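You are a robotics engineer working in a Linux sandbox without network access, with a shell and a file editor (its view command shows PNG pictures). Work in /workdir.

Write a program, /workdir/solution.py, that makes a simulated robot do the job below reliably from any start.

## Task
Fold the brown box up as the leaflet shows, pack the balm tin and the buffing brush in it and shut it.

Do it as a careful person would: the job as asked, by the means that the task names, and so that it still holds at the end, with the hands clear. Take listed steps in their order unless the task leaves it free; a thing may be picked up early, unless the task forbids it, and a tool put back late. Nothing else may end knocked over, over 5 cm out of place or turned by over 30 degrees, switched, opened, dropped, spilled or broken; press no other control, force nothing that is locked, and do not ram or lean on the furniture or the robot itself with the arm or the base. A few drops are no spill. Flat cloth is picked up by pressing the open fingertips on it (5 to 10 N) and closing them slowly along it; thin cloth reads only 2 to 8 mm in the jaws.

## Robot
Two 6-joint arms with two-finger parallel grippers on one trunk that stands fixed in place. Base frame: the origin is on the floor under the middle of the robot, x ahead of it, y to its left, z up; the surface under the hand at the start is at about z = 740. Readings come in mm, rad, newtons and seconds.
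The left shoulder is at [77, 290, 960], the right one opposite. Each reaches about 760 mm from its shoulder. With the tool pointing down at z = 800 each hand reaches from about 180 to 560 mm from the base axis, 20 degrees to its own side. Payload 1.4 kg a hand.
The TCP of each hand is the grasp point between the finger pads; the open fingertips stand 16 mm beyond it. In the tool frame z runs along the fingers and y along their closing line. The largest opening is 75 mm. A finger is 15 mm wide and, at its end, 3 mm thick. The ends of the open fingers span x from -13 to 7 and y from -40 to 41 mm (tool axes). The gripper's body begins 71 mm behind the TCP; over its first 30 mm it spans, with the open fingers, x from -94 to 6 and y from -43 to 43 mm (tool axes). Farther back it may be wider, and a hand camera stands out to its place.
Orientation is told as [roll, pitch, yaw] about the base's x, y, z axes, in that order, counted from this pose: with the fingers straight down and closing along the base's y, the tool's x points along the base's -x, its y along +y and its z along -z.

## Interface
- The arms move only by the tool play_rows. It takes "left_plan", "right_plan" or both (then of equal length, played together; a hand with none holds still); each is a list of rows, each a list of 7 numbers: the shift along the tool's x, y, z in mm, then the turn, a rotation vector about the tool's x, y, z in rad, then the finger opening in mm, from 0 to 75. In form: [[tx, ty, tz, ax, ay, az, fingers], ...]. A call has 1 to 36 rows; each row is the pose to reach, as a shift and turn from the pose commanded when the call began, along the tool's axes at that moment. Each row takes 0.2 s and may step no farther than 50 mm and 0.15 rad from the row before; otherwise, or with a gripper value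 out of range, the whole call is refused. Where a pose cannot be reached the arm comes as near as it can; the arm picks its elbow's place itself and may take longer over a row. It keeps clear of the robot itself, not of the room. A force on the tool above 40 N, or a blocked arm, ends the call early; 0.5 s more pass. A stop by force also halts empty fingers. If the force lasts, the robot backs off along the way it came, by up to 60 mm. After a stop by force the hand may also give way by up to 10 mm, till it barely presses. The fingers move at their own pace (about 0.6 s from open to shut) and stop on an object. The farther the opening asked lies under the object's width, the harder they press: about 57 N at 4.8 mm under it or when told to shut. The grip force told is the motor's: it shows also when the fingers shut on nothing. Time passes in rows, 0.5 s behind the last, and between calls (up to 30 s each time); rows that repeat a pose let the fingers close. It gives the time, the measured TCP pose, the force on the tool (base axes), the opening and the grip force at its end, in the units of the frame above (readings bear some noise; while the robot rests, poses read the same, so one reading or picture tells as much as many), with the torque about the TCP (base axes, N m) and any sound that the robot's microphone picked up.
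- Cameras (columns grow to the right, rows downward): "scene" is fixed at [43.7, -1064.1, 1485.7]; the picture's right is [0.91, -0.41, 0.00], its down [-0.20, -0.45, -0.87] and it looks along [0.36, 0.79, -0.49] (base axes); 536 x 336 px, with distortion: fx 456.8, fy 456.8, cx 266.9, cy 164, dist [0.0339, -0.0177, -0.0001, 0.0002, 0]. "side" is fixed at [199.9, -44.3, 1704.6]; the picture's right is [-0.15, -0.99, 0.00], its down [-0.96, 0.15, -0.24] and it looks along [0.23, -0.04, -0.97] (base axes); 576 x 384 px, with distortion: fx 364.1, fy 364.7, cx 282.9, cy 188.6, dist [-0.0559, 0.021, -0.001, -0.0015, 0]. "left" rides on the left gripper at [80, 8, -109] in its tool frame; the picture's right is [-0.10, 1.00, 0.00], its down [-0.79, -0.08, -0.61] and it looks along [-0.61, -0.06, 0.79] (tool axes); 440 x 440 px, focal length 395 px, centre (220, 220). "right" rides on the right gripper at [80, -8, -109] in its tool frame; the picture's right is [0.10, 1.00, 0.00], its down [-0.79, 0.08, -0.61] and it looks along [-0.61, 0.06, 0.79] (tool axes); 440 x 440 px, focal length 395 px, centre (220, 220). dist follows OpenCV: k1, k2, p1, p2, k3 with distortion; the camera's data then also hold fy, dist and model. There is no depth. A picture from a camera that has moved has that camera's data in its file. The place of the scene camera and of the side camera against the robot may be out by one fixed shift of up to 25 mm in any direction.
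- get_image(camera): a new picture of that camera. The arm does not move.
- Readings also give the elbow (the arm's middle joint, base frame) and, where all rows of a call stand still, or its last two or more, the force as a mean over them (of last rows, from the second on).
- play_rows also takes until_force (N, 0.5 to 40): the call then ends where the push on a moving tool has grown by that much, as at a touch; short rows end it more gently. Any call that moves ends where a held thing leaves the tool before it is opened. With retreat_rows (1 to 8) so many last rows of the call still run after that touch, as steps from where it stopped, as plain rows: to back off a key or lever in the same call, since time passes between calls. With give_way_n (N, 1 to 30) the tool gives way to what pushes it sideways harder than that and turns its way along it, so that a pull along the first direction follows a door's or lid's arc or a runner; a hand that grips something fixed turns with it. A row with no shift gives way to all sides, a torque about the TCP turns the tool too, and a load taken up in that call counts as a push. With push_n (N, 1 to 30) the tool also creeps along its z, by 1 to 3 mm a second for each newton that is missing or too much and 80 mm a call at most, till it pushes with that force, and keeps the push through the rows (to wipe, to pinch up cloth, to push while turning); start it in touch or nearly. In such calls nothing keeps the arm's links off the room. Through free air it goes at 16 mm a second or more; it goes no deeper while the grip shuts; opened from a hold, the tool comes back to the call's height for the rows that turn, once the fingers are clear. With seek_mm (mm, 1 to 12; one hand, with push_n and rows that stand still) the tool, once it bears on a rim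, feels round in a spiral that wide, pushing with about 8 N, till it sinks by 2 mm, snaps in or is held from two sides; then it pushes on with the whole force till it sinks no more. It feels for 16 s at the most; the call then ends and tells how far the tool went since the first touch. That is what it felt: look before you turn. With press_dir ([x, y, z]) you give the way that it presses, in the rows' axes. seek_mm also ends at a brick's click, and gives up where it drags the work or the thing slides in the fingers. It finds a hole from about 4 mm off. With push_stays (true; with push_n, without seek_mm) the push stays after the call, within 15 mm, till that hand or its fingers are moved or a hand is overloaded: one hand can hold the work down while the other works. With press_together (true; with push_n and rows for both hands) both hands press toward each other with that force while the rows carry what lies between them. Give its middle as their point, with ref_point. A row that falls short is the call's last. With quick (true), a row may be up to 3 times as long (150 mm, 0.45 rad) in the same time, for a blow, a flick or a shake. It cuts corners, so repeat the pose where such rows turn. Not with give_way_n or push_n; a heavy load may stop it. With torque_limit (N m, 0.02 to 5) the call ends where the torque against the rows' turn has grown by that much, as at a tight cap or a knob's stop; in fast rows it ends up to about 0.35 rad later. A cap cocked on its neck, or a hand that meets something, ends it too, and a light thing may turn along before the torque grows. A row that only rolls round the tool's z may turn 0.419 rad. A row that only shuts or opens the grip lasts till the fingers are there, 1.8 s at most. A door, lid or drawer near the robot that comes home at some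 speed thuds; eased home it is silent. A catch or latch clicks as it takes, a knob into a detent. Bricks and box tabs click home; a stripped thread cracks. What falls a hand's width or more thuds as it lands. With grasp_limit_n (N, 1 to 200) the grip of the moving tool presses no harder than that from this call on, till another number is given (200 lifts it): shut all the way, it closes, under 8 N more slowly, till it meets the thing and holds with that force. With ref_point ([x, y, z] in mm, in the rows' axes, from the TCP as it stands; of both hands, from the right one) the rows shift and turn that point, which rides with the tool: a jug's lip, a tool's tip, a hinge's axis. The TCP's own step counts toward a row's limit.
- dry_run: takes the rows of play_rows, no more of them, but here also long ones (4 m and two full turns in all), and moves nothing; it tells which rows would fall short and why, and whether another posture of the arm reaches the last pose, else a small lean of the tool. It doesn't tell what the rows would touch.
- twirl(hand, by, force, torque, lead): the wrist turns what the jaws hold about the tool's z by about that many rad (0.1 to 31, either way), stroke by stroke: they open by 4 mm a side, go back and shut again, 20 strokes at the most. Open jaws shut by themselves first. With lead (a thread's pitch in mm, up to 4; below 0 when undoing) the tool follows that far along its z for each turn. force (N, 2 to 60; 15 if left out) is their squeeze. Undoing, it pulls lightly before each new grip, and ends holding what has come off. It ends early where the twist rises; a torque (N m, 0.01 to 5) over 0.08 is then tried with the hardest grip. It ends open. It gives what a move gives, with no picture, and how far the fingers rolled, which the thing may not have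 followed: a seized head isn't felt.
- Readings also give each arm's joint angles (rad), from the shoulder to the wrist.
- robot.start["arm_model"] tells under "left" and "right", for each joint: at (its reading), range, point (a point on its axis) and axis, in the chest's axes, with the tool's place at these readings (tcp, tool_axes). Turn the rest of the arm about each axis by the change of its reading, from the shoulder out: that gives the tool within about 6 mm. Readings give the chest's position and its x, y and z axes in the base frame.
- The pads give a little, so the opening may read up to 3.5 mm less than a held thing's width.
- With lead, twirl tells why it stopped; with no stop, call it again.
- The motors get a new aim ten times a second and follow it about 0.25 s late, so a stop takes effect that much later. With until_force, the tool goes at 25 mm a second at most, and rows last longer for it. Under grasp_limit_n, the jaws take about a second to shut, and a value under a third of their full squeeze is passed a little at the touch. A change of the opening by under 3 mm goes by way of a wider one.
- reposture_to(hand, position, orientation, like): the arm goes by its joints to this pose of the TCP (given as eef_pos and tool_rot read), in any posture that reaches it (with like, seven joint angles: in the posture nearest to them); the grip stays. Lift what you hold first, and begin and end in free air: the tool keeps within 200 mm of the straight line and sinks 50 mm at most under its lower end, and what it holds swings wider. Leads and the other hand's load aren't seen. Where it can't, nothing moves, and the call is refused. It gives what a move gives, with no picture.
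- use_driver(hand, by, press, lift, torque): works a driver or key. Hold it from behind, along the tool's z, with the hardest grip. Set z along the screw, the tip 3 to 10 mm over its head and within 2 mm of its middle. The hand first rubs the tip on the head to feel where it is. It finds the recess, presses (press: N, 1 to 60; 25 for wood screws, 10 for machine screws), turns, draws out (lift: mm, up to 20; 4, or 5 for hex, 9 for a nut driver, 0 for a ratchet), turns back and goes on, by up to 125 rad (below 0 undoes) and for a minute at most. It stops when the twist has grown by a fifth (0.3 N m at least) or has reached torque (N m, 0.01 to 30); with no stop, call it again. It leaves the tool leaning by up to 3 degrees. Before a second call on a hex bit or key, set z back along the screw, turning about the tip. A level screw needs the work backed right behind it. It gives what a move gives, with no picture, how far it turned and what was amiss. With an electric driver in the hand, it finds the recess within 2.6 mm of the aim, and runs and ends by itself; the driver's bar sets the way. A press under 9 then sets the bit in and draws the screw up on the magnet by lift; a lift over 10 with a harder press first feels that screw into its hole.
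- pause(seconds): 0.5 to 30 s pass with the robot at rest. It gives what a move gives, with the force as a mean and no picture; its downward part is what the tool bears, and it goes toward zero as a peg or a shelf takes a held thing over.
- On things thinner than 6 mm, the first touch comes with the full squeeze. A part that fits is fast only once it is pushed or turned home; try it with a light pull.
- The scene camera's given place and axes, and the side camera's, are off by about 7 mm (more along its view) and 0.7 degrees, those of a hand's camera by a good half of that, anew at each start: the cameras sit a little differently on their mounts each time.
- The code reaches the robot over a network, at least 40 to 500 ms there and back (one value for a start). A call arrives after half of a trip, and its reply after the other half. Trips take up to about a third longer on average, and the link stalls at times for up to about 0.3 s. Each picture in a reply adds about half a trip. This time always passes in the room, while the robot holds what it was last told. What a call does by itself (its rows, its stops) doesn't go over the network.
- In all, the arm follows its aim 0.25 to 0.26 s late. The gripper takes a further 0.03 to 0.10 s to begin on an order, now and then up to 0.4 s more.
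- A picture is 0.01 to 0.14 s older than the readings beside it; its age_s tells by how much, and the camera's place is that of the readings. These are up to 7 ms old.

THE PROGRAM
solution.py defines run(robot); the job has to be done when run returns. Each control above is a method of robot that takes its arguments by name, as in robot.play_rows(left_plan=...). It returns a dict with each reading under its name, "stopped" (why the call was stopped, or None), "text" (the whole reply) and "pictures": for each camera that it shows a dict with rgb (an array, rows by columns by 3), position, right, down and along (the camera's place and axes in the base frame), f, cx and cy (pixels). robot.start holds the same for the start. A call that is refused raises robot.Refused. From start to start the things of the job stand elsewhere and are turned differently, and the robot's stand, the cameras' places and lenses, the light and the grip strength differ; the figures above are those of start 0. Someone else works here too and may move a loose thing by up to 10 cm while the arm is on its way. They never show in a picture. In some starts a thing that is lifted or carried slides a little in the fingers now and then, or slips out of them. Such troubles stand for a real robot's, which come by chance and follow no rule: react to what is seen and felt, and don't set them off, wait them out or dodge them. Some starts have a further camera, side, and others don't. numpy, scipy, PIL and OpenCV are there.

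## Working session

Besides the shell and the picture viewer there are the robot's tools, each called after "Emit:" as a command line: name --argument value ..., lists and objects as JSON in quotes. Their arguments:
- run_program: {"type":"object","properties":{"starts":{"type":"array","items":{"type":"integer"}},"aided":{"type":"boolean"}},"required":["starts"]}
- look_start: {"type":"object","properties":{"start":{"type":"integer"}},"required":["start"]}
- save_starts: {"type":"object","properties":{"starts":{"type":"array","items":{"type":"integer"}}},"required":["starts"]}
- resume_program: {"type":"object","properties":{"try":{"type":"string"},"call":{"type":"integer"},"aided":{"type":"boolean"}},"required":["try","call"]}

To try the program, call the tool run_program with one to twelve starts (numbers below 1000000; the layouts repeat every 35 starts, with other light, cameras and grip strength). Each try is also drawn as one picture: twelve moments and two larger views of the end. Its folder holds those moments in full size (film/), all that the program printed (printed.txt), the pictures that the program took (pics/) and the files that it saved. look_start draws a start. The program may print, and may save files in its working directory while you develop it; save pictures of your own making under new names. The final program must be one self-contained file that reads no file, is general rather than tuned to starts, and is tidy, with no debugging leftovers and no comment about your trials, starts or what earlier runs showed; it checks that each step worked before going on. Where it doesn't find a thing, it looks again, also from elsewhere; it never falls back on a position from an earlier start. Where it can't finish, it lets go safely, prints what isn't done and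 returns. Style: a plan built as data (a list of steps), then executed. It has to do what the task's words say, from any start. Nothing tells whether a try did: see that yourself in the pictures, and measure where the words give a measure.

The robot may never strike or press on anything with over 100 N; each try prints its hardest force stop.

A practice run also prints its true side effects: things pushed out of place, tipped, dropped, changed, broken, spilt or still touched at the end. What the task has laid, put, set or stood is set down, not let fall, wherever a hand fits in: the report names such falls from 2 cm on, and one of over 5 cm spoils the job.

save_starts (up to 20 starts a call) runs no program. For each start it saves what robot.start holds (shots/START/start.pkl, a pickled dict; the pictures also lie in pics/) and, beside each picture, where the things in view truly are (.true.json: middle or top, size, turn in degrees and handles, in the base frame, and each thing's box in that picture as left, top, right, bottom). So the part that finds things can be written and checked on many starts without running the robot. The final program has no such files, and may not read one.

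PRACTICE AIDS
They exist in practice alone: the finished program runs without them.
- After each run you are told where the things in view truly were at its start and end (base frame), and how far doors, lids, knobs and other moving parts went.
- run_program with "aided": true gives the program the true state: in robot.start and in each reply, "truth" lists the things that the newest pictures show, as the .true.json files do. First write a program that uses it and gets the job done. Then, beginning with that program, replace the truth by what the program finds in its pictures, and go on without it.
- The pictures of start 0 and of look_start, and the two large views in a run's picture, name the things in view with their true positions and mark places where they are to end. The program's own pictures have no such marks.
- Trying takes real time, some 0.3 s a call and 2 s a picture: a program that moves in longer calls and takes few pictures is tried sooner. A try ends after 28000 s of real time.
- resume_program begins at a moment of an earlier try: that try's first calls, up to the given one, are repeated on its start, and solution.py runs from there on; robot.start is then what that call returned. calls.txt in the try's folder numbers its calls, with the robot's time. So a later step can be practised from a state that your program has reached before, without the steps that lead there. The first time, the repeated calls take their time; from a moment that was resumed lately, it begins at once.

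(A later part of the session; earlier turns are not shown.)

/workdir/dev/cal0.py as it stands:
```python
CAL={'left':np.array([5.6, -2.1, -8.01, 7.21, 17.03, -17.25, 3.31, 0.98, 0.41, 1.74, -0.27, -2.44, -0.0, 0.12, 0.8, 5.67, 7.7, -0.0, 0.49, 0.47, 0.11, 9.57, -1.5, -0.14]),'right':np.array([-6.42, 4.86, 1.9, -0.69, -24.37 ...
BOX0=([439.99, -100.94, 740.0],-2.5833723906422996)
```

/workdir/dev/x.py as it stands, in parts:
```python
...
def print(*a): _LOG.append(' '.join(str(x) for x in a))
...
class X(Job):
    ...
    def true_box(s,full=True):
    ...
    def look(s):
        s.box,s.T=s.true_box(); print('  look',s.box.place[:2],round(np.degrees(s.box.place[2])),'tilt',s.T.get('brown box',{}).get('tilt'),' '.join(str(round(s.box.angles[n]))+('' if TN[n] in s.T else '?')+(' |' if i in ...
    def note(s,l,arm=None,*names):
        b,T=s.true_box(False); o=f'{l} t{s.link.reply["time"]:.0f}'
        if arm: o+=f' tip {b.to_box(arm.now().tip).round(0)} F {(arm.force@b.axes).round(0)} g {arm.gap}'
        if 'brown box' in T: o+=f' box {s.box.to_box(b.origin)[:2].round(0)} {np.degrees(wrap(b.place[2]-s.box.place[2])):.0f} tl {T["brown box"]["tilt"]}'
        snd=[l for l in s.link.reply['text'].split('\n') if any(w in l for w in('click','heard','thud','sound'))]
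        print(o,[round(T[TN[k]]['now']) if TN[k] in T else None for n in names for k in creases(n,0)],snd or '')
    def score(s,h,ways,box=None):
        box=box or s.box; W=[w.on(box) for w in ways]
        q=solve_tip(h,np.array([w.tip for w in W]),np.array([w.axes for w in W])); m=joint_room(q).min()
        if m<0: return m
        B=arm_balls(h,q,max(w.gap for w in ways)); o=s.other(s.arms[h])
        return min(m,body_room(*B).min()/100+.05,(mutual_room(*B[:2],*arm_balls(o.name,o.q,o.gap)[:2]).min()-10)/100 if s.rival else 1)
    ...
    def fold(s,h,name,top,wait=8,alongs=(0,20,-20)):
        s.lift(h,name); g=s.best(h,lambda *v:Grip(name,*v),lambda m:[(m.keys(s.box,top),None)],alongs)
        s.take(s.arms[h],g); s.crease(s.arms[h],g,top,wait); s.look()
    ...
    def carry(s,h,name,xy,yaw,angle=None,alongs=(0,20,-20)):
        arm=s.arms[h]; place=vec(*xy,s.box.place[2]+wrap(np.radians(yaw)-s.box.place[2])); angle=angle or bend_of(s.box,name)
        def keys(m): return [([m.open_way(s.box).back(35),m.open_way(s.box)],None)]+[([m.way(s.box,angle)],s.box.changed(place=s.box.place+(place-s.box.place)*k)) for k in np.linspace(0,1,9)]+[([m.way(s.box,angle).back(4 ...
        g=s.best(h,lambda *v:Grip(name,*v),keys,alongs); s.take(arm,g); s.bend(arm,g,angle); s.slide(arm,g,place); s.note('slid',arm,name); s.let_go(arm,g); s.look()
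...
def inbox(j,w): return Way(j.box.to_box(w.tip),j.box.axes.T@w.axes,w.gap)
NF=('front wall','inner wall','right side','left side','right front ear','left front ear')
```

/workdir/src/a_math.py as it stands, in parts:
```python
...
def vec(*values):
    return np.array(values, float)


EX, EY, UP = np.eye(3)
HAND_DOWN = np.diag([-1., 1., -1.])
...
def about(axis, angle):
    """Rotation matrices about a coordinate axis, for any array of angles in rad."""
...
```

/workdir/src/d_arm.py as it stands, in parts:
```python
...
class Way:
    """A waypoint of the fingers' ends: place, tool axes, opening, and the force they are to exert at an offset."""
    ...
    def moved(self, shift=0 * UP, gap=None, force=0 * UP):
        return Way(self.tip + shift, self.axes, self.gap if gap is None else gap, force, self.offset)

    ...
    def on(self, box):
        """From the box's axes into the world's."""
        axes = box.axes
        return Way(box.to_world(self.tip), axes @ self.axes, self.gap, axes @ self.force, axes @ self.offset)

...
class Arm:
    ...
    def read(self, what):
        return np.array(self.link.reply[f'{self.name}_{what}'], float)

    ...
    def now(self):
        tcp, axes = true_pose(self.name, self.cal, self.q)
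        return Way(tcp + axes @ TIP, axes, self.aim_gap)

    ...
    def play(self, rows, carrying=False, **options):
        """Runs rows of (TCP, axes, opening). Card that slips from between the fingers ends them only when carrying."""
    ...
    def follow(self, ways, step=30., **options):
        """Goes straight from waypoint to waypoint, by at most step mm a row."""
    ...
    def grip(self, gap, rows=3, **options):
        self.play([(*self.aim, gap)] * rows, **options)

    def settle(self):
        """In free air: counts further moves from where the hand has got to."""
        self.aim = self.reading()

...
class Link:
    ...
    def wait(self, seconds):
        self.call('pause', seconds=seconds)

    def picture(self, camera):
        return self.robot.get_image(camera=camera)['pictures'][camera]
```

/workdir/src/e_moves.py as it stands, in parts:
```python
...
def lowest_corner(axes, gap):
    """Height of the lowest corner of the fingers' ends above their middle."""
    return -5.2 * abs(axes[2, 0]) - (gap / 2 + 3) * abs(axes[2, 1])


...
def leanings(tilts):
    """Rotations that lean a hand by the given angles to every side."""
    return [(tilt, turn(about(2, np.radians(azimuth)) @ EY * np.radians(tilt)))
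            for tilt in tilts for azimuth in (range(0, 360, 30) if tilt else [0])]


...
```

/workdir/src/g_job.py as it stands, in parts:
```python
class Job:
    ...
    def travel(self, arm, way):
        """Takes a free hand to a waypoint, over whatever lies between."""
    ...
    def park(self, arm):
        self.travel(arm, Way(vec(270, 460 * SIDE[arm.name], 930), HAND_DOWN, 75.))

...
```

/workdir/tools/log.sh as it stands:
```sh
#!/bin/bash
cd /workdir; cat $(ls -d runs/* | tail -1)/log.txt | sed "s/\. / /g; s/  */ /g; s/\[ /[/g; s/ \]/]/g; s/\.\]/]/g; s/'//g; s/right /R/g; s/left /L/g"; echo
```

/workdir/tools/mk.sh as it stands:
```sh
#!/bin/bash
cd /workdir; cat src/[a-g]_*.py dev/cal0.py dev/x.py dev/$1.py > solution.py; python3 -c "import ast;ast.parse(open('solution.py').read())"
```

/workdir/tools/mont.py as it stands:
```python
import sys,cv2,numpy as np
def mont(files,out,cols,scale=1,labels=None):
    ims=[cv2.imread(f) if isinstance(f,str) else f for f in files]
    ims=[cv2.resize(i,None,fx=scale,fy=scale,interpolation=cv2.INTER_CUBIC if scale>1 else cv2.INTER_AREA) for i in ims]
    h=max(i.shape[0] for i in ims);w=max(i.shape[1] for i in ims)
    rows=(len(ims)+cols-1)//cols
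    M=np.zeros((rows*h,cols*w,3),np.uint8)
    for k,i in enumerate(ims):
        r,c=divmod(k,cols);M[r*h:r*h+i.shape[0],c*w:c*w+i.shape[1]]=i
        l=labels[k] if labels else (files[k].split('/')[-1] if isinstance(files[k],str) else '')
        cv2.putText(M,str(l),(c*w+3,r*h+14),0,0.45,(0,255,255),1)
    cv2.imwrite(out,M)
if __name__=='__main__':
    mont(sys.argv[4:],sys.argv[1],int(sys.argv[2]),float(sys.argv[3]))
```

```bash
cd /workdir; tools/log.sh
```

```text
w9 [-71 44] t324 tip [-1 -67 44] F [1 -2 20] g 28.2 box [0 -1] 0 tl 0 [91, 60, 42, 84, 84, 97, 97] 
w10 [-71 37] t326 tip [-4 -65 30] F [2 2 4] g 26.3 box [0 -1] 0 tl 0 [87, 84, 51, 88, 88, 89, 89] 
w11 [-68 31] t328 tip [-3 -61 27] F [1 0 2] g 30.4 box [0 -1] 0 tl 0 [87, 92, 43, 90, 90, 89, 89] 
w12 [-65 22] t329 tip [-3 -60 21] F [-3 -1 6] g 29.9 box [0 -1] 0 tl 0 [88, 96, 45, 90, 90, 90, 90] 
w13 [-64 18] t330 tip [-3 -61 19] F [-2 -0 6] g 24.7 box [0 -1] 0 tl 0 [90, 97, 53, 90, 90, 90, 90] 
w14 [-66 19] t332 tip [-3 -63 19] F [3 -1 7] g 19.1 box [0 -1] 0 tl 0 [90, 90, 69, 90, 90, 90, 90] 
w15 [-67 20] t333 tip [-2 -65 19] F [-5 -3 2] g 16.0 box [0 -1] 0 tl 0 [90, 78, 86, 90, 90, 90, 90] 
w16 [-68 20] t344 tip [-3 -68 21] F [-4 1 0] g 9.1 box [3 -1] 0 tl 0 [90, 70, 110, 89, 89, 90, 90] 
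w17 [-68 18] t346 tip [-3 -68 20] F [-2 0 9] g 9.0 box [3 -1] 0 tl 0 [90, 69, 110, 89, 89, 90, 90] 
w18 [-68 15] t354 tip [-3 -68 18] F [-4 -0 6] g 9.2 box [3 0] 0 tl 0 [90, 71, 110, 88, 88, 90, 90] 
9.8
open t357 tip [-3 -65 19] F [1 1 2] g 30.3 box [3 -3] 0 tl 0 [87, 67, 86, 88, 88, 89, 89] 
wait t362 tip [-3 -64 19] F [-0 1 1] g 30.3 box [4 -4] 0 tl 0 [87, 67, 85, 88, 88, 89, 89] 
```

```bash
cd /workdir; tail -24 runs/041_start0/calls.txt | tr '\n' ';'; cat > dev/e35.py <<'E'
def snap(j,name,cam):
    cv2.imwrite(name+'.png',j.link.picture(cam)['rgb'][...,::-1])
def main(j,L,R):
    j.box=j.true_box(False)[0]; R.aim_gap=R.gap
    print(j.link.reply['text'][-400:])
    snap(j,'a','right'); snap(j,'b','left')
    for g in(10,11,12,13,14,10,0):
        try: R.play([(*R.aim,g)]*3,carrying=True)
        except Trouble as e: print(e)
        j.note(f'g{g}',R,*NF); print(R.read('grip_force'))
        if g==12: snap(j,'c','right')
E
tools/mk.sh e35
```

```text
184 331.8 s play_rows;185 333.4 s play_rows;186 334.6 s play_rows;187 336.1 s play_rows;188 337.3 s play_rows;189 338.3 s play_rows;190 339.3 s play_rows;191 340.1 s play_rows;192 341.0 s play_rows;193 341.9 s play_rows;194 343.0 s play_rows;195 344.4 s play_rows;196 345.5 s play_rows;197 346.4 s play_rows;198 347.3 s play_rows;199 348.3 s play_rows;200 349.5 s play_rows;201 350.6 s play_rows;202 351.6 s play_rows;203 352.4 s play_rows;204 353.3 s play_rows;205 354.2 s play_rows;206 356.6 s play_rows;207 362.2 s pause;
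```

Emit:
resume_program --try "041_start0" --call 196 --aided true

```text
start 0: the program ran to its end; ended at 358 s after 10 calls; force stops 0; side effects: kit box front is still touched; kit box inner is still touched; picture: runs/042_start0/film.png
truly, at the start (base frame, mm): brown box middle [440.0, -101.0, 741.0], turned -148.0 degrees; balm tin middle [366.0, 123.0, 752.0], turned 37.0 degrees; brown box inside top [441.0, -103.0, 743.0], turned -148.0 degrees; buffing brush middle [637.0, 54.0, 754.0], turned 19.0 degrees; brown box right side middle [344.0, -161.0, 741.0], turned to 0.0 degrees (shut 90.0, open 0.0); brown box right front ear middle [294.0, -81.0, 741.0], turned to -0.0 degrees (shut 90.0, open 0.0); brown box inner wall middle [364.0, 19.0, 741.0], turned to 0.0 degrees (shut 90.0, open 0.0); brown box wall top middle [377.0, -1.0, 741.0], turned to -0.0 degrees (shut 90.0, open 0.0); brown box right back ear middle [394.0, -240.0, 741.0], turned to 0.0 degrees (shut 90.0, open 0.0); brown box front wall middle [391.0, -22.0, 741.0], turned to -0.0 degrees (shut 90.0, open 0.0); brown box left front ear middle [485.0, 39.0, 741.0], turned to -0.0 degrees (shut 90.0, open 0.0); brown box back wall middle [490.0, -180.0, 741.0], turned to -0.0 degrees (shut 90.0, open 0.0); brown box right lid wing middle [450.0, -312.0, 741.0], turned to 0.0 degrees (shut 90.0, open 0.0); brown box lid middle [536.0, -255.0, 741.0], turned to 0.0 degrees (shut 90.0, open 0.0); brown box left side middle [536.0, -41.0, 741.0], turned to 0.0 degrees (shut 90.0, open 0.0); brown box left back ear middle [585.0, -120.0, 741.0], turned to 0.0 degrees (shut 90.0, open 0.0)
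truly, at the end (base frame, mm): brown box middle [437.0, -294.0, 742.0], turned -8.0 degrees; balm tin middle [366.0, 123.0, 752.0], turned 37.0 degrees; brown box inside top [437.0, -293.0, 744.0], turned -8.0 degrees; buffing brush middle [637.0, 54.0, 754.0], turned 19.0 degrees; brown box inner wall middle [428.0, -359.0, 766.0], turned to 109.4 degrees (shut 90.0, open 0.0); brown box wall top middle [428.0, -362.0, 786.0], turned to 70.8 degrees (shut 90.0, open 0.0); brown box front wall middle [427.0, -366.0, 764.0], turned to 89.9 degrees (shut 90.0, open 0.0); brown box left back ear middle [379.0, -213.0, 765.0], turned to 76.9 degrees (shut 90.0, open 0.0); brown box left side middle [345.0, -282.0, 764.0], turned to 88.2 degrees (shut 90.0, open 0.0); brown box left front ear middle [363.0, -354.0, 764.0], turned to 89.6 degrees (shut 90.0, open 0.0); brown box right front ear middle [492.0, -371.0, 764.0], turned to 89.6 degrees (shut 90.0, open 0.0); brown box back wall middle [449.0, -202.0, 743.0], turned to -0.5 degrees (shut 90.0, open 0.0); brown box right side middle [528.0, -307.0, 764.0], turned to 88.2 degrees (shut 90.0, open 0.0); brown box right back ear middle [515.0, -229.0, 765.0], turned to 74.2 degrees (shut 90.0, open 0.0); brown box lid middle [461.0, -115.0, 742.0], turned to -0.3 degrees (shut 90.0, open 0.0); brown box left lid wing middle [359.0, -98.0, 742.0], turned to 0.2 degrees (shut 90.0, open 0.0)
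truly, parts that move: brown box right side turns from 90 (shut) to 0 (open) degrees: 0 at the start, 0 to 90.1 on the way, 88.2 at the end; brown box right front ear turns from 90 (shut) to 0 (open) degrees: -0 at the start, -0 to 98 on the way, 89.6 at the end; brown box inner wall turns from 90 (shut) to 0 (open) degrees: 0 at the start, 0 to 110.4 on the way, 109.4 at the end; brown box wall top turns from 90 (shut) to 0 (open) degrees: -0 at the start, -0 to 96.8 on the way, 70.8 at the end; brown box right back ear turns from 90 (shut) to 0 (open) degrees: 0 at the start, 0 to 74.7 on the way, 74.2 at the end; brown box front wall turns from 90 (shut) to 0 (open) degrees: -0 at the start, -0 to 91.4 on the way, 89.9 at the end; brown box left front ear turns from 90 (shut) to 0 (open) degrees: -0 at the start, -0 to 100.8 on the way, 89.6 at the end; brown box back wall turns from 90 (shut) to 0 (open) degrees: -0 at the start, -0.6 to 0.3 on the way, -0.5 at the end
```

```bash
cd /workdir; tools/log.sh; d=$(ls -d runs/* | tail -1); python3 tools/mont.py v/a.png 2 1.6 $d/a.png $d/b.png
```

```text
112]
right_contact_force: [-2.3, 0.4, 9.8]
right_torque: [-0.35, 0.05, 0.09]
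right_finger_gap: 9.0
right_grip_force: 45.5
right_joint angles: [-0.159, 0.613, 0.0, 1.873, 0.482, 1.583, -0.047]
right_elbow: [229.1, -327.9, 1174.7]
Rjoints allow a turn about the tools z of: [2.094, -2.094]
chest position: [-0.0, -0.0, 960.1]
chest axes: [[1.0, 0.0, 0.0001], [0.0, 1.0, 0.0], [-0.0001, 0.0, 1.0]]
the Rarm stopped: stopped in row 2 (Rhand): the held thing Lthe tool; the commanded pose is now the measured one
g10 t347 tip [-3 -66 20] F [0 0 1] g 13.7 box [0 -1] 0 tl 0 [89, 70, 101, 88, 88, 90, 90] 
2.6
g11 t349 tip [-3 -69 20] F [-0 0 1] g 8.7 box [-0 1] 0 tl 0 [90, 70, 110, 88, 88, 90, 90] 
45.2
g12 t351 tip [-4 -66 20] F [-1 1 2] g 15.7 box [0 -1] 1 tl 0 [89, 70, 98, 88, 88, 90, 90] 
1.6
g13 t353 tip [-3 -68 21] F [-0 -0 2] g 13.1 box [1 0] 0 tl 0 [89, 70, 102, 88, 88, 90, 90] 
2.6
g14 t354 tip [-4 -67 21] F [-4 -1 1] g 12.3 box [0 0] 1 tl 0 [89, 71, 102, 88, 88, 90, 90] 
10.2
g10 t356 tip [-3 -68 21] F [1 0 -1] g 10.3 box [-0 1] 1 tl 0 [90, 70, 107, 88, 88, 90, 90] 
10.3
g0 t357 tip [-3 -69 20] F [-3 1 0] g 8.2 box [1 2] 0 tl 0 [90, 71, 109, 88, 88, 90, 90] 
57.2
```

View /workdir/v/a.png

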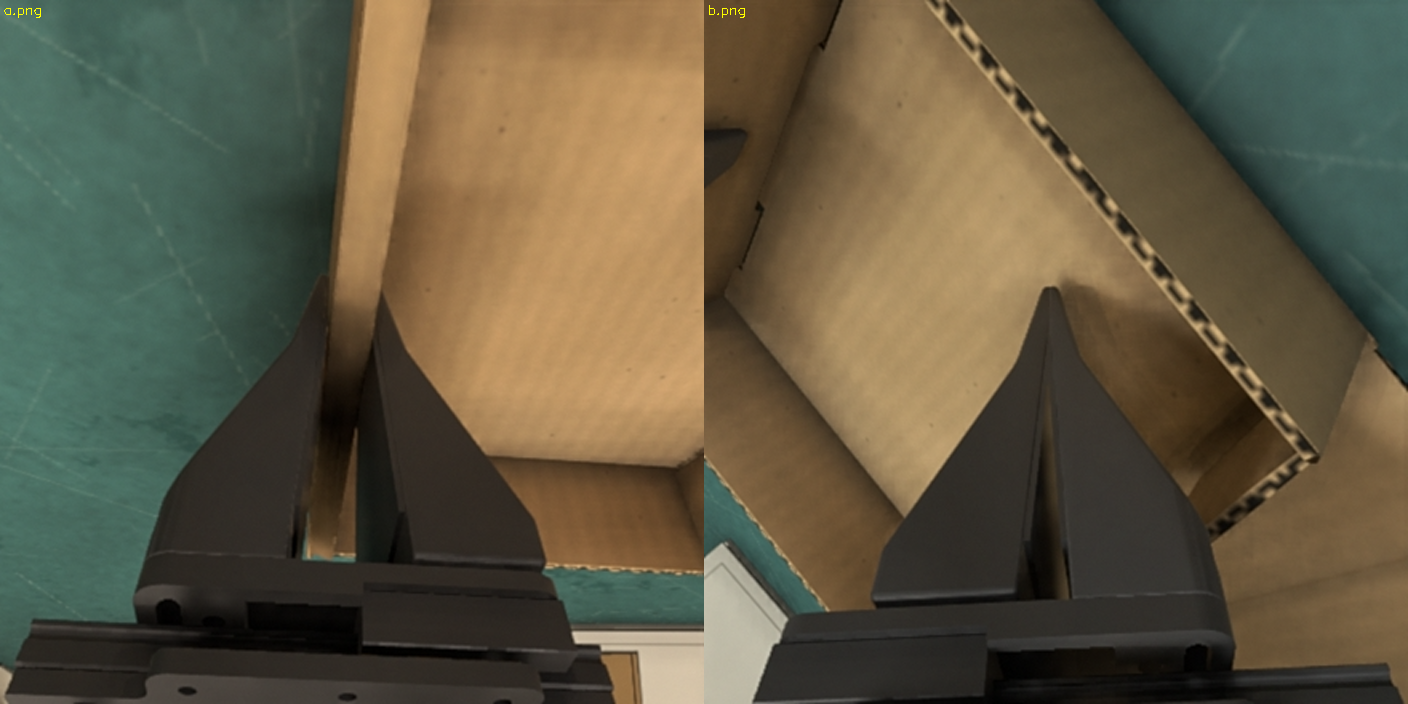

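```bash
cd /workdir; cat > dev/e36.py <<'E'
def main(j,L,R):
    j.box=j.true_box(False)[0]; R.aim_gap=0
    L.follow([L.now().moved(15*UP),L.now().moved(70*UP)]); j.look(); L.settle()
    o=[]; j.rival=True
    for x in(-60,-70,-80):
      for tilt,lean in leanings((30,40,50,60)):
        for roll in range(0,360,15):
            axes=lean@about(2,np.radians(roll))@HAND_DOWN; w=Way(vec(x,-66,48-lowest_corner(axes,0)),axes,0.)
            o.append((j.score('left',[w,w.moved(25*UP)]),x,tilt,roll,w))
    r=max(o,key=lambda x:x[0]); print(r[:-1],r[-1].axes); w=r[-1]
    j.travel(L,w.moved(25*UP).on(j.box)); j.follow(L,[w.moved(6*UP)],step=8); L.settle()
    for f in(0,8,16,22,28,33):
        j.follow(L,[w.moved(-min(f/8,3)*UP,force=-f*UP)]*2,step=5); j.note(f'f{f}',L,*NF)
    j.follow(L,[w.moved(20*UP)]); j.note('up',L,*NF)
    R.grip(30); j.note('open',R,*NF); j.link.wait(5); j.note('wait',R,*NF)
E
tools/mk.sh e36; tail -3 runs/042_start0/calls.txt
```

```text
204 354.4 s play_rows
205 355.9 s play_rows
206 357.4 s play_rows
```

Emit:
resume_program --try "042_start0" --call 206 --aided true

```text
start 0: the program ran to its end; ended at 378 s after 14 calls; force stops 1, the hardest at 40 N; side effects: kit box front is still touched; kit box roll is still touched; kit box inner is still touched; kit box left side is still touched; picture: runs/043_start0/film.png
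truly, at the start (base frame, mm): brown box middle [440.0, -101.0, 741.0], turned -148.0 degrees; balm tin middle [366.0, 123.0, 752.0], turned 37.0 degrees; brown box inside top [441.0, -103.0, 743.0], turned -148.0 degrees; buffing brush middle [637.0, 54.0, 754.0], turned 19.0 degrees; brown box right side middle [344.0, -161.0, 741.0], turned to 0.0 degrees (shut 90.0, open 0.0); brown box right front ear middle [294.0, -81.0, 741.0], turned to -0.0 degrees (shut 90.0, open 0.0); brown box inner wall middle [364.0, 19.0, 741.0], turned to 0.0 degrees (shut 90.0, open 0.0); brown box wall top middle [377.0, -1.0, 741.0], turned to -0.0 degrees (shut 90.0, open 0.0); brown box right back ear middle [394.0, -240.0, 741.0], turned to 0.0 degrees (shut 90.0, open 0.0); brown box front wall middle [391.0, -22.0, 741.0], turned to -0.0 degrees (shut 90.0, open 0.0); brown box left front ear middle [485.0, 39.0, 741.0], turned to -0.0 degrees (shut 90.0, open 0.0); brown box back wall middle [490.0, -180.0, 741.0], turned to -0.0 degrees (shut 90.0, open 0.0); brown box right lid wing middle [450.0, -312.0, 741.0], turned to 0.0 degrees (shut 90.0, open 0.0); brown box lid middle [536.0, -255.0, 741.0], turned to 0.0 degrees (shut 90.0, open 0.0); brown box left side middle [536.0, -41.0, 741.0], turned to 0.0 degrees (shut 90.0, open 0.0); brown box left back ear middle [585.0, -120.0, 741.0], turned to 0.0 degrees (shut 90.0, open 0.0)
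truly, at the end (base frame, mm): brown box middle [437.0, -296.0, 742.0], turned -8.0 degrees; balm tin middle [366.0, 123.0, 752.0], turned 37.0 degrees; brown box inside top [438.0, -294.0, 743.0], turned -8.0 degrees; buffing brush middle [637.0, 54.0, 754.0], turned 19.0 degrees; brown box inner wall middle [429.0, -361.0, 766.0], turned to 109.5 degrees (shut 90.0, open 0.0); brown box wall top middle [428.0, -363.0, 786.0], turned to 70.6 degrees (shut 90.0, open 0.0); brown box front wall middle [428.0, -367.0, 763.0], turned to 90.0 degrees (shut 90.0, open 0.0); brown box left side middle [347.0, -284.0, 763.0], turned to 91.8 degrees (shut 90.0, open 0.0); brown box right side middle [529.0, -308.0, 763.0], turned to 88.2 degrees (shut 90.0, open 0.0); brown box left back ear middle [381.0, -214.0, 762.0], turned to 76.9 degrees (shut 90.0, open 0.0); brown box right back ear middle [516.0, -231.0, 764.0], turned to 74.2 degrees (shut 90.0, open 0.0); brown box back wall middle [450.0, -204.0, 742.0], turned to 0.1 degrees (shut 90.0, open 0.0); brown box left lid wing middle [360.0, -100.0, 742.0], turned to 0.2 degrees (shut 90.0, open 0.0); brown box lid middle [462.0, -116.0, 742.0], turned to -0.1 degrees (shut 90.0, open 0.0); brown box right lid wing middle [565.0, -128.0, 742.0], turned to 0.5 degrees (shut 90.0, open 0.0); buckle tab middle [380.0, -666.0, 755.0], turned -90.0 degrees
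truly, parts that move: brown box right side turns from 90 (shut) to 0 (open) degrees: 0 at the start, 0 to 88.8 on the way, 88.2 at the end; brown box right front ear turns from 90 (shut) to 0 (open) degrees: -0 at the start, -0 to -0 on the way, -0 at the end; brown box inner wall turns from 90 (shut) to 0 (open) degrees: 0 at the start, 0 to 110.4 on the way, 109.5 at the end; brown box wall top turns from 90 (shut) to 0 (open) degrees: -0 at the start, -0 to 72.1 on the way, 70.6 at the end; brown box right back ear turns from 90 (shut) to 0 (open) degrees: 0 at the start, 0 to 74.4 on the way, 74.2 at the end; brown box front wall turns from 90 (shut) to 0 (open) degrees: -0 at the start, -0 to 90.1 on the way, 90 at the end; brown box left front ear turns from 90 (shut) to 0 (open) degrees: -0 at the start, -0 to -0 on the way, -0 at the end; brown box back wall turns from 90 (shut) to 0 (open) degrees: -0 at the start, -0.6 to 0.3 on the way, 0.1 at the end
ERR
```

```bash
cd /workdir; tools/log.sh
```

```text
 look [437 -294] -8 tilt 0 88 88 | 0? 0? 74 77 | 90 71 109 | 0 0 | 0 0 0
(np.float64(0.15628828636745587), -80, 60, 45) [[-0.77 -0.47 0.43]
 [-0.6 0.29 -0.75]
 [0.22 -0.84 -0.5]]
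f0 t366 tip [-78 -66 55] F [-4 6 3] g 0.0 box [-1 -1] 0 tl 0 [90, 71, 110, 88, 88, None, None] 
f8 t369 tip [-81 -65 47] F [-3 6 10] g 0.0 box [0 -1] 0 tl 0 [90, 71, 110, 88, 88, None, None] 
f16 t372 tip [-81 -62 41] F [-3 5 19] g 0.0 box [0 -1] 0 tl 0 [90, 71, 110, 88, 90, None, None] 
f22 t374 tip [-81 -60 34] F [-3 4 25] g 0.0 box [0 -2] 0 tl 0 [90, 71, 110, 88, 92, None, None] 
f28 t376 tip [-82 -58 28] F [-0 -1 26] g 0.0 box [0 -2] 0 tl 0 [90, 71, 110, 88, 92, None, None] 
Trouble(the Larm stopped: stopped in row 6 (Lhand): the force on the tool passed its limit at 40 N (the readings are from after the stop); the commanded pose is now the measured one) [(run, 787), (main, 824), (follow, 674), (follow, 436), (play, 423)] []
```

```bash
cd /workdir; python3 - <<'E'
s=open('dev/e36.py').read()
s=s.replace("    o=[]; j.rival=True\n","    R.grip(20); w=inbox(j,R.now()); j.follow(R,[w.moved(55*EX)],step=10); R.grip(0); j.look(); j.note('moved',R,*NF)\n    o=[]; j.rival=True\n").replace("for x in(-60,-70,-80)","for x in(-45,-55)").replace("leanings((30,40,50,60))","leanings((15,30,40))")
s=s.replace("o.append((j.score('left',[w,w.moved(25*UP)]),","o.append((min(.1,j.score('left',[w,w.moved(25*UP)]))-.1*abs(axes[0,0])-tilt*1e-3,")
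open('dev/e36.py','w').write(s)
E
tools/mk.sh e36
```

```text
(no output)
```

Emit:
resume_program --try "042_start0" --call 206 --aided true

```text
start 0: the program ran to its end; ended at 370 s after 14 calls; force stops 0; side effects: kit box front is still touched; kit box inner is still touched; picture: runs/044_start0/film.png
truly, at the start (base frame, mm): brown box middle [440.0, -101.0, 741.0], turned -148.0 degrees; balm tin middle [366.0, 123.0, 752.0], turned 37.0 degrees; brown box inside top [441.0, -103.0, 743.0], turned -148.0 degrees; buffing brush middle [637.0, 54.0, 754.0], turned 19.0 degrees; brown box right side middle [344.0, -161.0, 741.0], turned to 0.0 degrees (shut 90.0, open 0.0); brown box right front ear middle [294.0, -81.0, 741.0], turned to -0.0 degrees (shut 90.0, open 0.0); brown box inner wall middle [364.0, 19.0, 741.0], turned to 0.0 degrees (shut 90.0, open 0.0); brown box wall top middle [377.0, -1.0, 741.0], turned to -0.0 degrees (shut 90.0, open 0.0); brown box right back ear middle [394.0, -240.0, 741.0], turned to 0.0 degrees (shut 90.0, open 0.0); brown box front wall middle [391.0, -22.0, 741.0], turned to -0.0 degrees (shut 90.0, open 0.0); brown box left front ear middle [485.0, 39.0, 741.0], turned to -0.0 degrees (shut 90.0, open 0.0); brown box back wall middle [490.0, -180.0, 741.0], turned to -0.0 degrees (shut 90.0, open 0.0); brown box right lid wing middle [450.0, -312.0, 741.0], turned to 0.0 degrees (shut 90.0, open 0.0); brown box lid middle [536.0, -255.0, 741.0], turned to 0.0 degrees (shut 90.0, open 0.0); brown box left side middle [536.0, -41.0, 741.0], turned to 0.0 degrees (shut 90.0, open 0.0); brown box left back ear middle [585.0, -120.0, 741.0], turned to 0.0 degrees (shut 90.0, open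 0.0)
truly, at the end (base frame, mm): brown box middle [491.0, -303.0, 742.0], turned -7.0 degrees; balm tin middle [366.0, 123.0, 752.0], turned 37.0 degrees; brown box inside top [491.0, -301.0, 744.0], turned -7.0 degrees; buffing brush middle [637.0, 54.0, 754.0], turned 19.0 degrees; brown box wall top middle [482.0, -371.0, 786.0], turned to 69.7 degrees (shut 90.0, open 0.0); brown box inner wall middle [482.0, -367.0, 766.0], turned to 110.4 degrees (shut 90.0, open 0.0); brown box front wall middle [482.0, -374.0, 763.0], turned to 90.0 degrees (shut 90.0, open 0.0); brown box left front ear middle [417.0, -362.0, 764.0], turned to 89.6 degrees (shut 90.0, open 0.0); brown box left side middle [399.0, -291.0, 764.0], turned to 88.1 degrees (shut 90.0, open 0.0); brown box left back ear middle [433.0, -221.0, 765.0], turned to 76.9 degrees (shut 90.0, open 0.0); brown box right side middle [582.0, -315.0, 764.0], turned to 88.1 degrees (shut 90.0, open 0.0); brown box back wall middle [503.0, -210.0, 743.0], turned to -0.7 degrees (shut 90.0, open 0.0); brown box right back ear middle [569.0, -237.0, 765.0], turned to 74.1 degrees (shut 90.0, open 0.0); brown box left lid wing middle [413.0, -107.0, 742.0], turned to 0.2 degrees (shut 90.0, open 0.0); brown box lid middle [514.0, -123.0, 742.0], turned to -0.5 degrees (shut 90.0, open 0.0); brown box right lid wing middle [617.0, -133.0, 743.0], turned to 0.5 degrees (shut 90.0, open 0.0)
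truly, parts that move: brown box right side turns from 90 (shut) to 0 (open) degrees: 0 at the start, 0 to 88.2 on the way, 88.1 at the end; brown box right front ear turns from 90 (shut) to 0 (open) degrees: -0 at the start, -0 to -0 on the way, -0 at the end; brown box inner wall turns from 90 (shut) to 0 (open) degrees: 0 at the start, 0 to 110.4 on the way, 110.4 at the end; brown box wall top turns from 90 (shut) to 0 (open) degrees: -0 at the start, -0 to 71.1 on the way, 69.7 at the end; brown box right back ear turns from 90 (shut) to 0 (open) degrees: 0 at the start, 0 to 74.2 on the way, 74.1 at the end; brown box front wall turns from 90 (shut) to 0 (open) degrees: -0 at the start, -0 to 90 on the way, 90 at the end; brown box left front ear turns from 90 (shut) to 0 (open) degrees: -0 at the start, -0 to 89.6 on the way, 89.6 at the end; brown box back wall turns from 90 (shut) to 0 (open) degrees: -0 at the start, -0.8 to -0 on the way, -0.7 at the end
ERR
```

```bash
cd /workdir; tools/log.sh
```

```text
 look [437 -294] -8 tilt 0 88 88 | 0? 0? 74 77 | 90 71 109 | 0 0 | 0 0 0
 look [491 -303] -7 tilt 1 88 88 | 0? 90 74 77 | 90 70 110 | -1 0 | 0 0 0
moved t370 tip [-3 -68 22] F [2 -1 3] g 8.5 box [0 0] 0 tl 1 [90, 70, 110, 88, 88, None, 90] 
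(np.float64(-9.015), -45, 15, 90) [[-0 -0.97 -0.26]
 [-1 0 0]
 [0 0.26 -0.97]]
Trouble("a place is out of the Larms reach") [(run, 787), (main, 823), (travel, 649), (posture, 404)] []
```

```bash
cd /workdir; python3 - <<'E'
s=open('dev/e36.py').read()
a="    L.follow([L.now().moved(15*UP),L.now().moved(70*UP)]); j.look(); L.settle()\n"
s=s.replace(a,'').replace("    o=[]; j.rival=True\n",a+"    j.follow(R,[inbox(j,R.now()).moved(vec(-50,80,0),0)],step=10)\n    j.look()\n    o=[]; j.rival=True\n")
open('dev/e36.py','w').write(s)
E
tools/mk.sh e36
```

```text
(no output)
```

Emit:
resume_program --try "042_start0" --call 206 --aided true

```text
start 0: the program ran to its end; ended at 399 s after 31 calls; force stops 0; side effects: kit box inner is still touched; picture: runs/045_start0/film.png
truly, at the start (base frame, mm): brown box middle [440.0, -101.0, 741.0], turned -148.0 degrees; balm tin middle [366.0, 123.0, 752.0], turned 37.0 degrees; brown box inside top [441.0, -103.0, 743.0], turned -148.0 degrees; buffing brush middle [637.0, 54.0, 754.0], turned 19.0 degrees; brown box right side middle [344.0, -161.0, 741.0], turned to 0.0 degrees (shut 90.0, open 0.0); brown box right front ear middle [294.0, -81.0, 741.0], turned to -0.0 degrees (shut 90.0, open 0.0); brown box inner wall middle [364.0, 19.0, 741.0], turned to 0.0 degrees (shut 90.0, open 0.0); brown box wall top middle [377.0, -1.0, 741.0], turned to -0.0 degrees (shut 90.0, open 0.0); brown box right back ear middle [394.0, -240.0, 741.0], turned to 0.0 degrees (shut 90.0, open 0.0); brown box front wall middle [391.0, -22.0, 741.0], turned to -0.0 degrees (shut 90.0, open 0.0); brown box left front ear middle [485.0, 39.0, 741.0], turned to -0.0 degrees (shut 90.0, open 0.0); brown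 box back wall middle [490.0, -180.0, 741.0], turned to -0.0 degrees (shut 90.0, open 0.0); brown box right lid wing middle [450.0, -312.0, 741.0], turned to 0.0 degrees (shut 90.0, open 0.0); brown box lid middle [536.0, -255.0, 741.0], turned to 0.0 degrees (shut 90.0, open 0.0); brown box left side middle [536.0, -41.0, 741.0], turned to 0.0 degrees (shut 90.0, open 0.0); brown box left back ear middle [585.0, -120.0, 741.0], turned to 0.0 degrees (shut 90.0, open 0.0)
truly, at the end (base frame, mm): brown box middle [438.0, -228.0, 741.0], turned -6.0 degrees; balm tin middle [366.0, 123.0, 752.0], turned 37.0 degrees; brown box inside top [439.0, -227.0, 743.0], turned -6.0 degrees; buffing brush middle [637.0, 54.0, 754.0], turned 19.0 degrees; brown box inner wall middle [432.0, -283.0, 771.0], turned to 80.9 degrees (shut 90.0, open 0.0); brown box wall top middle [430.0, -299.0, 786.0], turned to 65.6 degrees (shut 90.0, open 0.0); brown box front wall middle [430.0, -301.0, 763.0], turned to 86.3 degrees (shut 90.0, open 0.0); brown box left side middle [347.0, -218.0, 763.0], turned to 88.2 degrees (shut 90.0, open 0.0); brown box right side middle [530.0, -239.0, 763.0], turned to 88.1 degrees (shut 90.0, open 0.0); brown box left back ear middle [378.0, -142.0, 764.0], turned to 65.5 degrees (shut 90.0, open 0.0); brown box right back ear middle [515.0, -162.0, 764.0], turned to 74.1 degrees (shut 90.0, open 0.0); brown box back wall middle [449.0, -136.0, 742.0], turned to 0.0 degrees (shut 90.0, open 0.0); brown box lid middle [459.0, -48.0, 742.0], turned to -0.0 degrees (shut 90.0, open 0.0); brown box left lid wing middle [357.0, -34.0, 742.0], turned to 0.2 degrees (shut 90.0, open 0.0); brown box right lid wing middle [562.0, -57.0, 742.0], turned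 to 0.5 degrees (shut 90.0, open 0.0); brown box lid flap middle [468.0, 35.0, 742.0], turned to 0.1 degrees (shut 90.0, open 0.0)
truly, parts that move: brown box right side turns from 90 (shut) to 0 (open) degrees: 0 at the start, 0 to 88.3 on the way, 88.1 at the end; brown box right front ear turns from 90 (shut) to 0 (open) degrees: -0 at the start, -0 to -0 on the way, -0 at the end; brown box inner wall turns from 90 (shut) to 0 (open) degrees: 0 at the start, 0 to 110.9 on the way, 80.9 at the end; brown box wall top turns from 90 (shut) to 0 (open) degrees: -0 at the start, -0 to 72.1 on the way, 65.6 at the end; brown box right back ear turns from 90 (shut) to 0 (open) degrees: 0 at the start, 0 to 74.2 on the way, 74.1 at the end; brown box front wall turns from 90 (shut) to 0 (open) degrees: -0 at the start, -0 to 90.5 on the way, 86.3 at the end; brown box left front ear turns from 90 (shut) to 0 (open) degrees: -0 at the start, -0 to -0 on the way, -0 at the end; brown box back wall turns from 90 (shut) to 0 (open) degrees: -0 at the start, -0.5 to -0 on the way, 0 at the end
```

```bash
cd /workdir; tools/log.sh
```

```text
 look [474 -305] -2 tilt 0 88 88 | 0? 0? 74 53 | 90 70 110 | 0 0 | 0 0 0
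moved t366 tip [-1 -68 22] F [0 -2 3] g 8.7 box [0 0] 0 tl 0 [90, 70, 110, 88, 88, None, None] 
 look [478 -304] -6 tilt 0 88 88 | 0? 0? 74 65 | 90 70 111 | 0 0 | 0 0 0
 look [437 -224] -5 tilt 0 88 88 | 0? 0? 74 65 | 90 69 111 | 0 0 | 0 0 0
(np.float64(-0.04058008327408983), -55, 40, 60) [[-0.56 -0.76 0.32]
 [-0.76 0.32 -0.56]
 [0.32 -0.56 -0.77]]
f0 t379 tip [-51 -68 54] F [-5 6 2] g 0.0 box [0 0] -1 tl 0 [90, 69, 111, 88, 88, None, None] 
f8 t381 tip [-53 -68 48] F [-2 3 12] g 0.0 box [0 0] -1 tl 0 [90, 69, 111, 88, 88, None, None] 
f16 t384 tip [-57 -67 43] F [-6 8 23] g 0.0 box [1 -2] -1 tl 0 [90, 70, 110, 88, 88, None, None] 
f22 t386 tip [-58 -65 35] F [-5 9 26] g 0.0 box [1 -3] -2 tl 0 [90, 70, 110, 88, 88, None, None] 
f28 t388 tip [-59 -64 30] F [-7 10 32] g 0.0 box [1 -3] -2 tl 0 [90, 70, 110, 88, 88, None, None] 
f33 t390 tip [-60 -63 27] F [-7 9 38] g 0.0 box [1 -3] -2 tl 0 [90, 71, 109, 88, 88, None, None] 
up t392 tip [-52 -63 62] F [-1 -0 -3] g 0.0 box [2 -1] -2 tl 0 [90, 70, 110, 88, 88, None, None] 
open t393 tip [-1 -61 22] F [-1 -1 1] g 30.9 box [1 -4] -1 tl 0 [86, 66, 82, 88, 88, None, None] 
wait t399 tip [-1 -61 22] F [-1 0 1] g 30.9 box [1 -4] -1 tl 0 [86, 66, 81, 88, 88, None, None] 
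```

```bash
cd /workdir; tail -12 runs/045_start0/calls.txt | tr '\n' ';'; cat > dev/e37.py <<'E'
def main(j,L,R):
    j.box=j.true_box(False)[0]; R.aim_gap=0; L.aim_gap=0
    R.grip(0,4,grasp_limit_n=10); j.note('light',R,*NF); print(R.read('grip_force'))
    w=inbox(j,L.now()); w=Way(vec(-55,-65,51),w.axes,0)
    for f in(8,16,22,28,33):
        j.follow(L,[w.moved(-min(f/8,3)*UP,force=-f*UP)]*2,step=5); j.note(f'f{f}',L,*NF); print(R.gap,R.read('grip_force'))
    cv2.imwrite('a.png',j.link.picture('right')['rgb'][...,::-1]); cv2.imwrite('b.png',j.link.picture('left')['rgb'][...,::-1])
    R.grip(0,4,grasp_limit_n=200); j.note('hard',R,*NF)
    j.follow(L,[w.moved(20*UP)]); j.note('up',L,*NF)
    R.grip(30); j.note('open',R,*NF); j.link.wait(5); j.note('wait',R,*NF)
E
tools/mk.sh e37
```

```text
226 374.4 s pause;227 376.1 s play_rows;228 377.5 s play_rows;229 379.0 s play_rows;230 381.3 s play_rows;231 383.6 s play_rows;232 385.7 s play_rows;233 387.8 s play_rows;234 389.7 s play_rows;235 391.6 s play_rows;236 393.1 s play_rows;237 398.8 s pause;
```

Emit:
resume_program --try "045_start0" --call 229 --aided true

```text
start 0: the program ran to its end; ended at 403 s after 12 calls; force stops 0; side effects: none; picture: runs/046_start0/film.png
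truly, at the start (base frame, mm): brown box middle [440.0, -101.0, 741.0], turned -148.0 degrees; balm tin middle [366.0, 123.0, 752.0], turned 37.0 degrees; brown box inside top [441.0, -103.0, 743.0], turned -148.0 degrees; buffing brush middle [637.0, 54.0, 754.0], turned 19.0 degrees; brown box right side middle [344.0, -161.0, 741.0], turned to 0.0 degrees (shut 90.0, open 0.0); brown box right front ear middle [294.0, -81.0, 741.0], turned to -0.0 degrees (shut 90.0, open 0.0); brown box inner wall middle [364.0, 19.0, 741.0], turned to 0.0 degrees (shut 90.0, open 0.0); brown box wall top middle [377.0, -1.0, 741.0], turned to -0.0 degrees (shut 90.0, open 0.0); brown box right back ear middle [394.0, -240.0, 741.0], turned to 0.0 degrees (shut 90.0, open 0.0); brown box front wall middle [391.0, -22.0, 741.0], turned to -0.0 degrees (shut 90.0, open 0.0); brown box left front ear middle [485.0, 39.0, 741.0], turned to -0.0 degrees (shut 90.0, open 0.0); brown box back wall middle [490.0, -180.0, 741.0], turned to -0.0 degrees (shut 90.0, open 0.0); brown box right lid wing middle [450.0, -312.0, 741.0], turned to 0.0 degrees (shut 90.0, open 0.0); brown box lid middle [536.0, -255.0, 741.0], turned to 0.0 degrees (shut 90.0, open 0.0); brown box left side middle [536.0, -41.0, 741.0], turned to 0.0 degrees (shut 90.0, open 0.0); brown box left back ear middle [585.0, -120.0, 741.0], turned to 0.0 degrees (shut 90.0, open 0.0)
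truly, at the end (base frame, mm): brown box middle [438.0, -225.0, 741.0], turned -6.0 degrees; balm tin middle [366.0, 123.0, 752.0], turned 37.0 degrees; brown box inside top [438.0, -223.0, 743.0], turned -6.0 degrees; buffing brush middle [637.0, 54.0, 754.0], turned 19.0 degrees; brown box wall top middle [431.0, -293.0, 785.0], turned to 80.8 degrees (shut 90.0, open 0.0); brown box inner wall middle [432.0, -289.0, 764.0], turned to 98.1 degrees (shut 90.0, open 0.0); brown box front wall middle [431.0, -296.0, 763.0], turned to 89.4 degrees (shut 90.0, open 0.0); brown box left front ear middle [367.0, -286.0, 764.0], turned to 89.5 degrees (shut 90.0, open 0.0); brown box left side middle [346.0, -216.0, 763.0], turned to 88.8 degrees (shut 90.0, open 0.0); brown box right side middle [530.0, -234.0, 763.0], turned to 88.8 degrees (shut 90.0, open 0.0); brown box left back ear middle [376.0, -140.0, 763.0], turned to 65.4 degrees (shut 90.0, open 0.0); brown box right back ear middle [513.0, -157.0, 763.0], turned to 74.1 degrees (shut 90.0, open 0.0); brown box back wall middle [447.0, -132.0, 741.0], turned to 0.0 degrees (shut 90.0, open 0.0); brown box left lid wing middle [353.0, -31.0, 742.0], turned to 0.2 degrees (shut 90.0, open 0.0); brown box lid middle [456.0, -44.0, 741.0], turned to 0.0 degrees (shut 90.0, open 0.0); brown box right lid wing middle [558.0, -51.0, 742.0], turned to 0.5 degrees (shut 90.0, open 0.0)
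truly, parts that move: brown box right side turns from 90 (shut) to 0 (open) degrees: 0 at the start, 0 to 88.8 on the way, 88.8 at the end; brown box right front ear turns from 90 (shut) to 0 (open) degrees: -0 at the start, -0 to -0 on the way, -0 at the end; brown box inner wall turns from 90 (shut) to 0 (open) degrees: 0 at the start, 0 to 110.9 on the way, 98.1 at the end; brown box wall top turns from 90 (shut) to 0 (open) degrees: -0 at the start, -0 to 82.7 on the way, 80.8 at the end; brown box right back ear turns from 90 (shut) to 0 (open) degrees: 0 at the start, 0 to 74.2 on the way, 74.1 at the end; brown box front wall turns from 90 (shut) to 0 (open) degrees: -0 at the start, -0 to 90.4 on the way, 89.4 at the end; brown box left front ear turns from 90 (shut) to 0 (open) degrees: -0 at the start, -0 to 89.8 on the way, 89.5 at the end; brown box back wall turns from 90 (shut) to 0 (open) degrees: -0 at the start, -1 to -0 on the way, 0 at the end
```

```bash
cd /workdir; tools/log.sh; d=$(ls -d runs/* | tail -1); python3 tools/mont.py v/a.png 2 1.3 $d/a.png $d/b.png
```

```text
light t380 tip [-1 -68 22] F [5 -0 2] g 8.8 box [-0 2] 0 tl 0 [90, 70, 110, 88, 88, None, None] 
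12.5
f8 t383 tip [-55 -69 48] F [-0 2 12] g 0.0 box [-0 1] 0 tl 1 [90, 71, 109, 88, 88, None, None] 
8.9 13.0
f16 t386 tip [-57 -68 43] F [-3 6 21] g 0.0 box [-0 1] 0 tl 1 [90, 74, 107, 88, 88, None, None] 
9.5 14.0
f22 t388 tip [-59 -66 35] F [-3 6 24] g 0.0 box [1 0] 0 tl 2 [90, 81, 100, 89, 89, None, None] [heard: click, click]
9.9 12.5
f28 t390 tip [-60 -64 29] F [-3 4 27] g 0.0 box [1 0] 0 tl 1 [90, 81, 100, 89, 89, None, None] 
9.5 10.9
f33 t392 tip [-62 -61 27] F [-3 4 33] g 0.0 box [1 -1] 1 tl 1 [90, 82, 98, 89, 89, None, None] 
9.5 12.0
hard t394 tip [-1 -68 21] F [-5 -3 -1] g 8.8 box [1 -1] 1 tl 0 [90, 83, 98, 89, 89, None, 90] 
up t396 tip [-57 -60 59] F [1 -2 -2] g 0.0 box [1 -1] 0 tl 0 [90, 82, 99, 89, 89, None, 90] 
open t397 tip [-1 -66 22] F [3 -0 -0] g 29.5 box [1 -1] 0 tl 0 [89, 81, 98, 89, 89, None, 90] 
wait t403 tip [-2 -66 22] F [2 1 -1] g 29.5 box [1 -1] 0 tl 0 [89, 81, 98, 89, 89, None, 90] 
```

View /workdir/v/a.png

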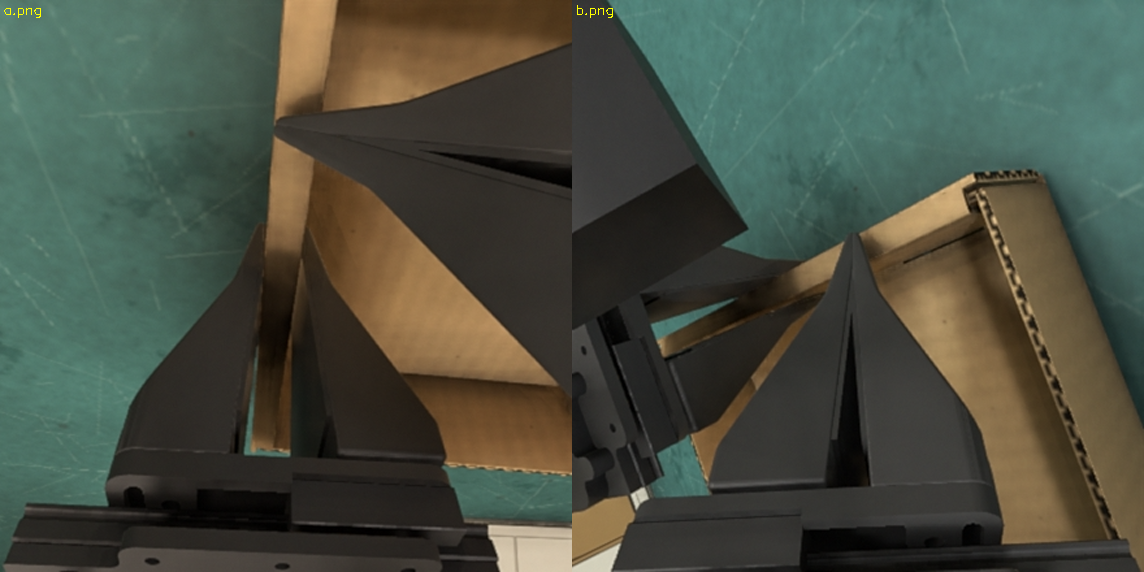

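```bash
cd /workdir; python3 -c "
import pickle,numpy as np
L=pickle.load(open('dev/layouts.pkl','rb'))
for k,v in L.items(): print(k,*[np.round(x).astype(int) if not np.isscalar(x) else round(x) for x in v])
"; tail -3 runs/046_start0/calls.txt
```

```text
0 304 176 [ 440 -101  741] -148 [366 123 752] [637  54 754] 19
1 208 96 [ 412 -324  741] -2 [268 -36 752] [490  17 754] -149
2 280 92 [ 524 -291  741] 158 [473 -17 752] [595  -9 754] -140
3 244 224 [431 -93 741] 144 [441 124 752] [564 168 754] -71
4 244 100 [ 402 -195  741] 145 [452  48 752] [592 -42 754] 151
5 252 204 [ 420 -127  741] -150 [437 128 752] [557  97 754] -133
6 292 72 [ 479 -288  741] -173 [361 -30 752] [479 -36 754] 34
7 272 132 [ 473 -292  741] 154 [518  70 752] [557 -80 754] 136
8 260 208 [398 -85 741] 145 [328 111 752] [579  92 754] 16
9 344 248 [475 -56 741] 161 [467 187 752] [631 161 754] -67
10 348 100 [ 506 -308  741] -156 [487 -28 752] [607 -11 754] -39
11 244 216 [ 466 -161  741] 176 [588  85 752] [467 132 754] -129
12 240 184 [ 533 -150  741] 125 [343 113 752] [496  96 754] -119
13 312 188 [ 468 -138  741] -169 [693 111 752] [543  93 754] -9
14 264 132 [ 411 -161  741] 147 [370  50 752] [640  42 754] 13
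15 356 184 [ 518 -192  741] -4 [422 124 752] [716  70 754] -27
16 296 156 [ 477 -265  741] -149 [621 -57 752] [483  68 754] 76
17 244 232 [ 460 -143  741] -164 [312 211 752] [416  74 754] -7
18 180 80 [ 383 -266  741] 152 [263  -5 752] [382  25 754] -62
19 208 296 [322 -53 741] -165 [333 213 752] [494 198 754] 55
20 344 204 [ 527 -208  741] 150 [426  -7 752] [651 103 754] 7
21 364 156 [ 491 -242  741] -26 [419  46 752] [556  95 754] -61
22 200 184 [ 346 -163  741] -157 [261  89 752] [382  73 754] 140
23 244 308 [363 -75 741] -177 [330 222 752] [536 161 754] 28
24 356 152 [ 487 -137  741] 158 [466  91 752] [603  75 754] -44
25 284 240 [ 528 -194  741] 143 [396 131 752] [603  63 754] -174
26 184 596 [507 288 741] -140 [280 276 752] [532 524 754] -172
27 252 140 [ 424 -321  741] 10 [308  63 752] [290 -53 754] 62
28 236 88 [ 418 -280  741] 171 [530  25 752] [441   4 754] -113
29 336 164 [ 488 -268  741] -7 [440  83 752] [605  86 754] -75
30 192 188 [ 374 -250  741] 10 [374 144 752] [567  47 754] -37
31 260 180 [ 422 -185  741] -177 [359  41 752] [312 149 754] -13
32 196 152 [ 326 -186  741] -161 [402  74 752] [574 -15 754] 177
33 232 144 [ 410 -238  741] -171 [324  51 752] [578 -16 754] -168
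34 284 148 [ 495 -293  741] -27 [361  -4 752] [494  59 754] 84
239 395.6 s play_rows
240 397.1 s play_rows
241 402.8 s pause
```

```bash
cd /workdir; cat > dev/e38.py <<'E'
def main(j,L,R):
    j.box=j.true_box(False)[0]; R.aim_gap=30; L.aim_gap=0
    L.follow([L.now().moved(40*UP)]); j.park(L); R.follow([R.now().moved(60*UP)],grasp_limit_n=200); j.look()
    j.carry('right','left side',(550,-290),90,90)
    j.fold('right','right wing',115,3); j.fold('right','left wing',115,3)
    j.carry('right','left side',(420,-60),175,90)
    j.fold('right','flap',147,10)
E
tools/mk.sh e38
```

```text
(no output)
```

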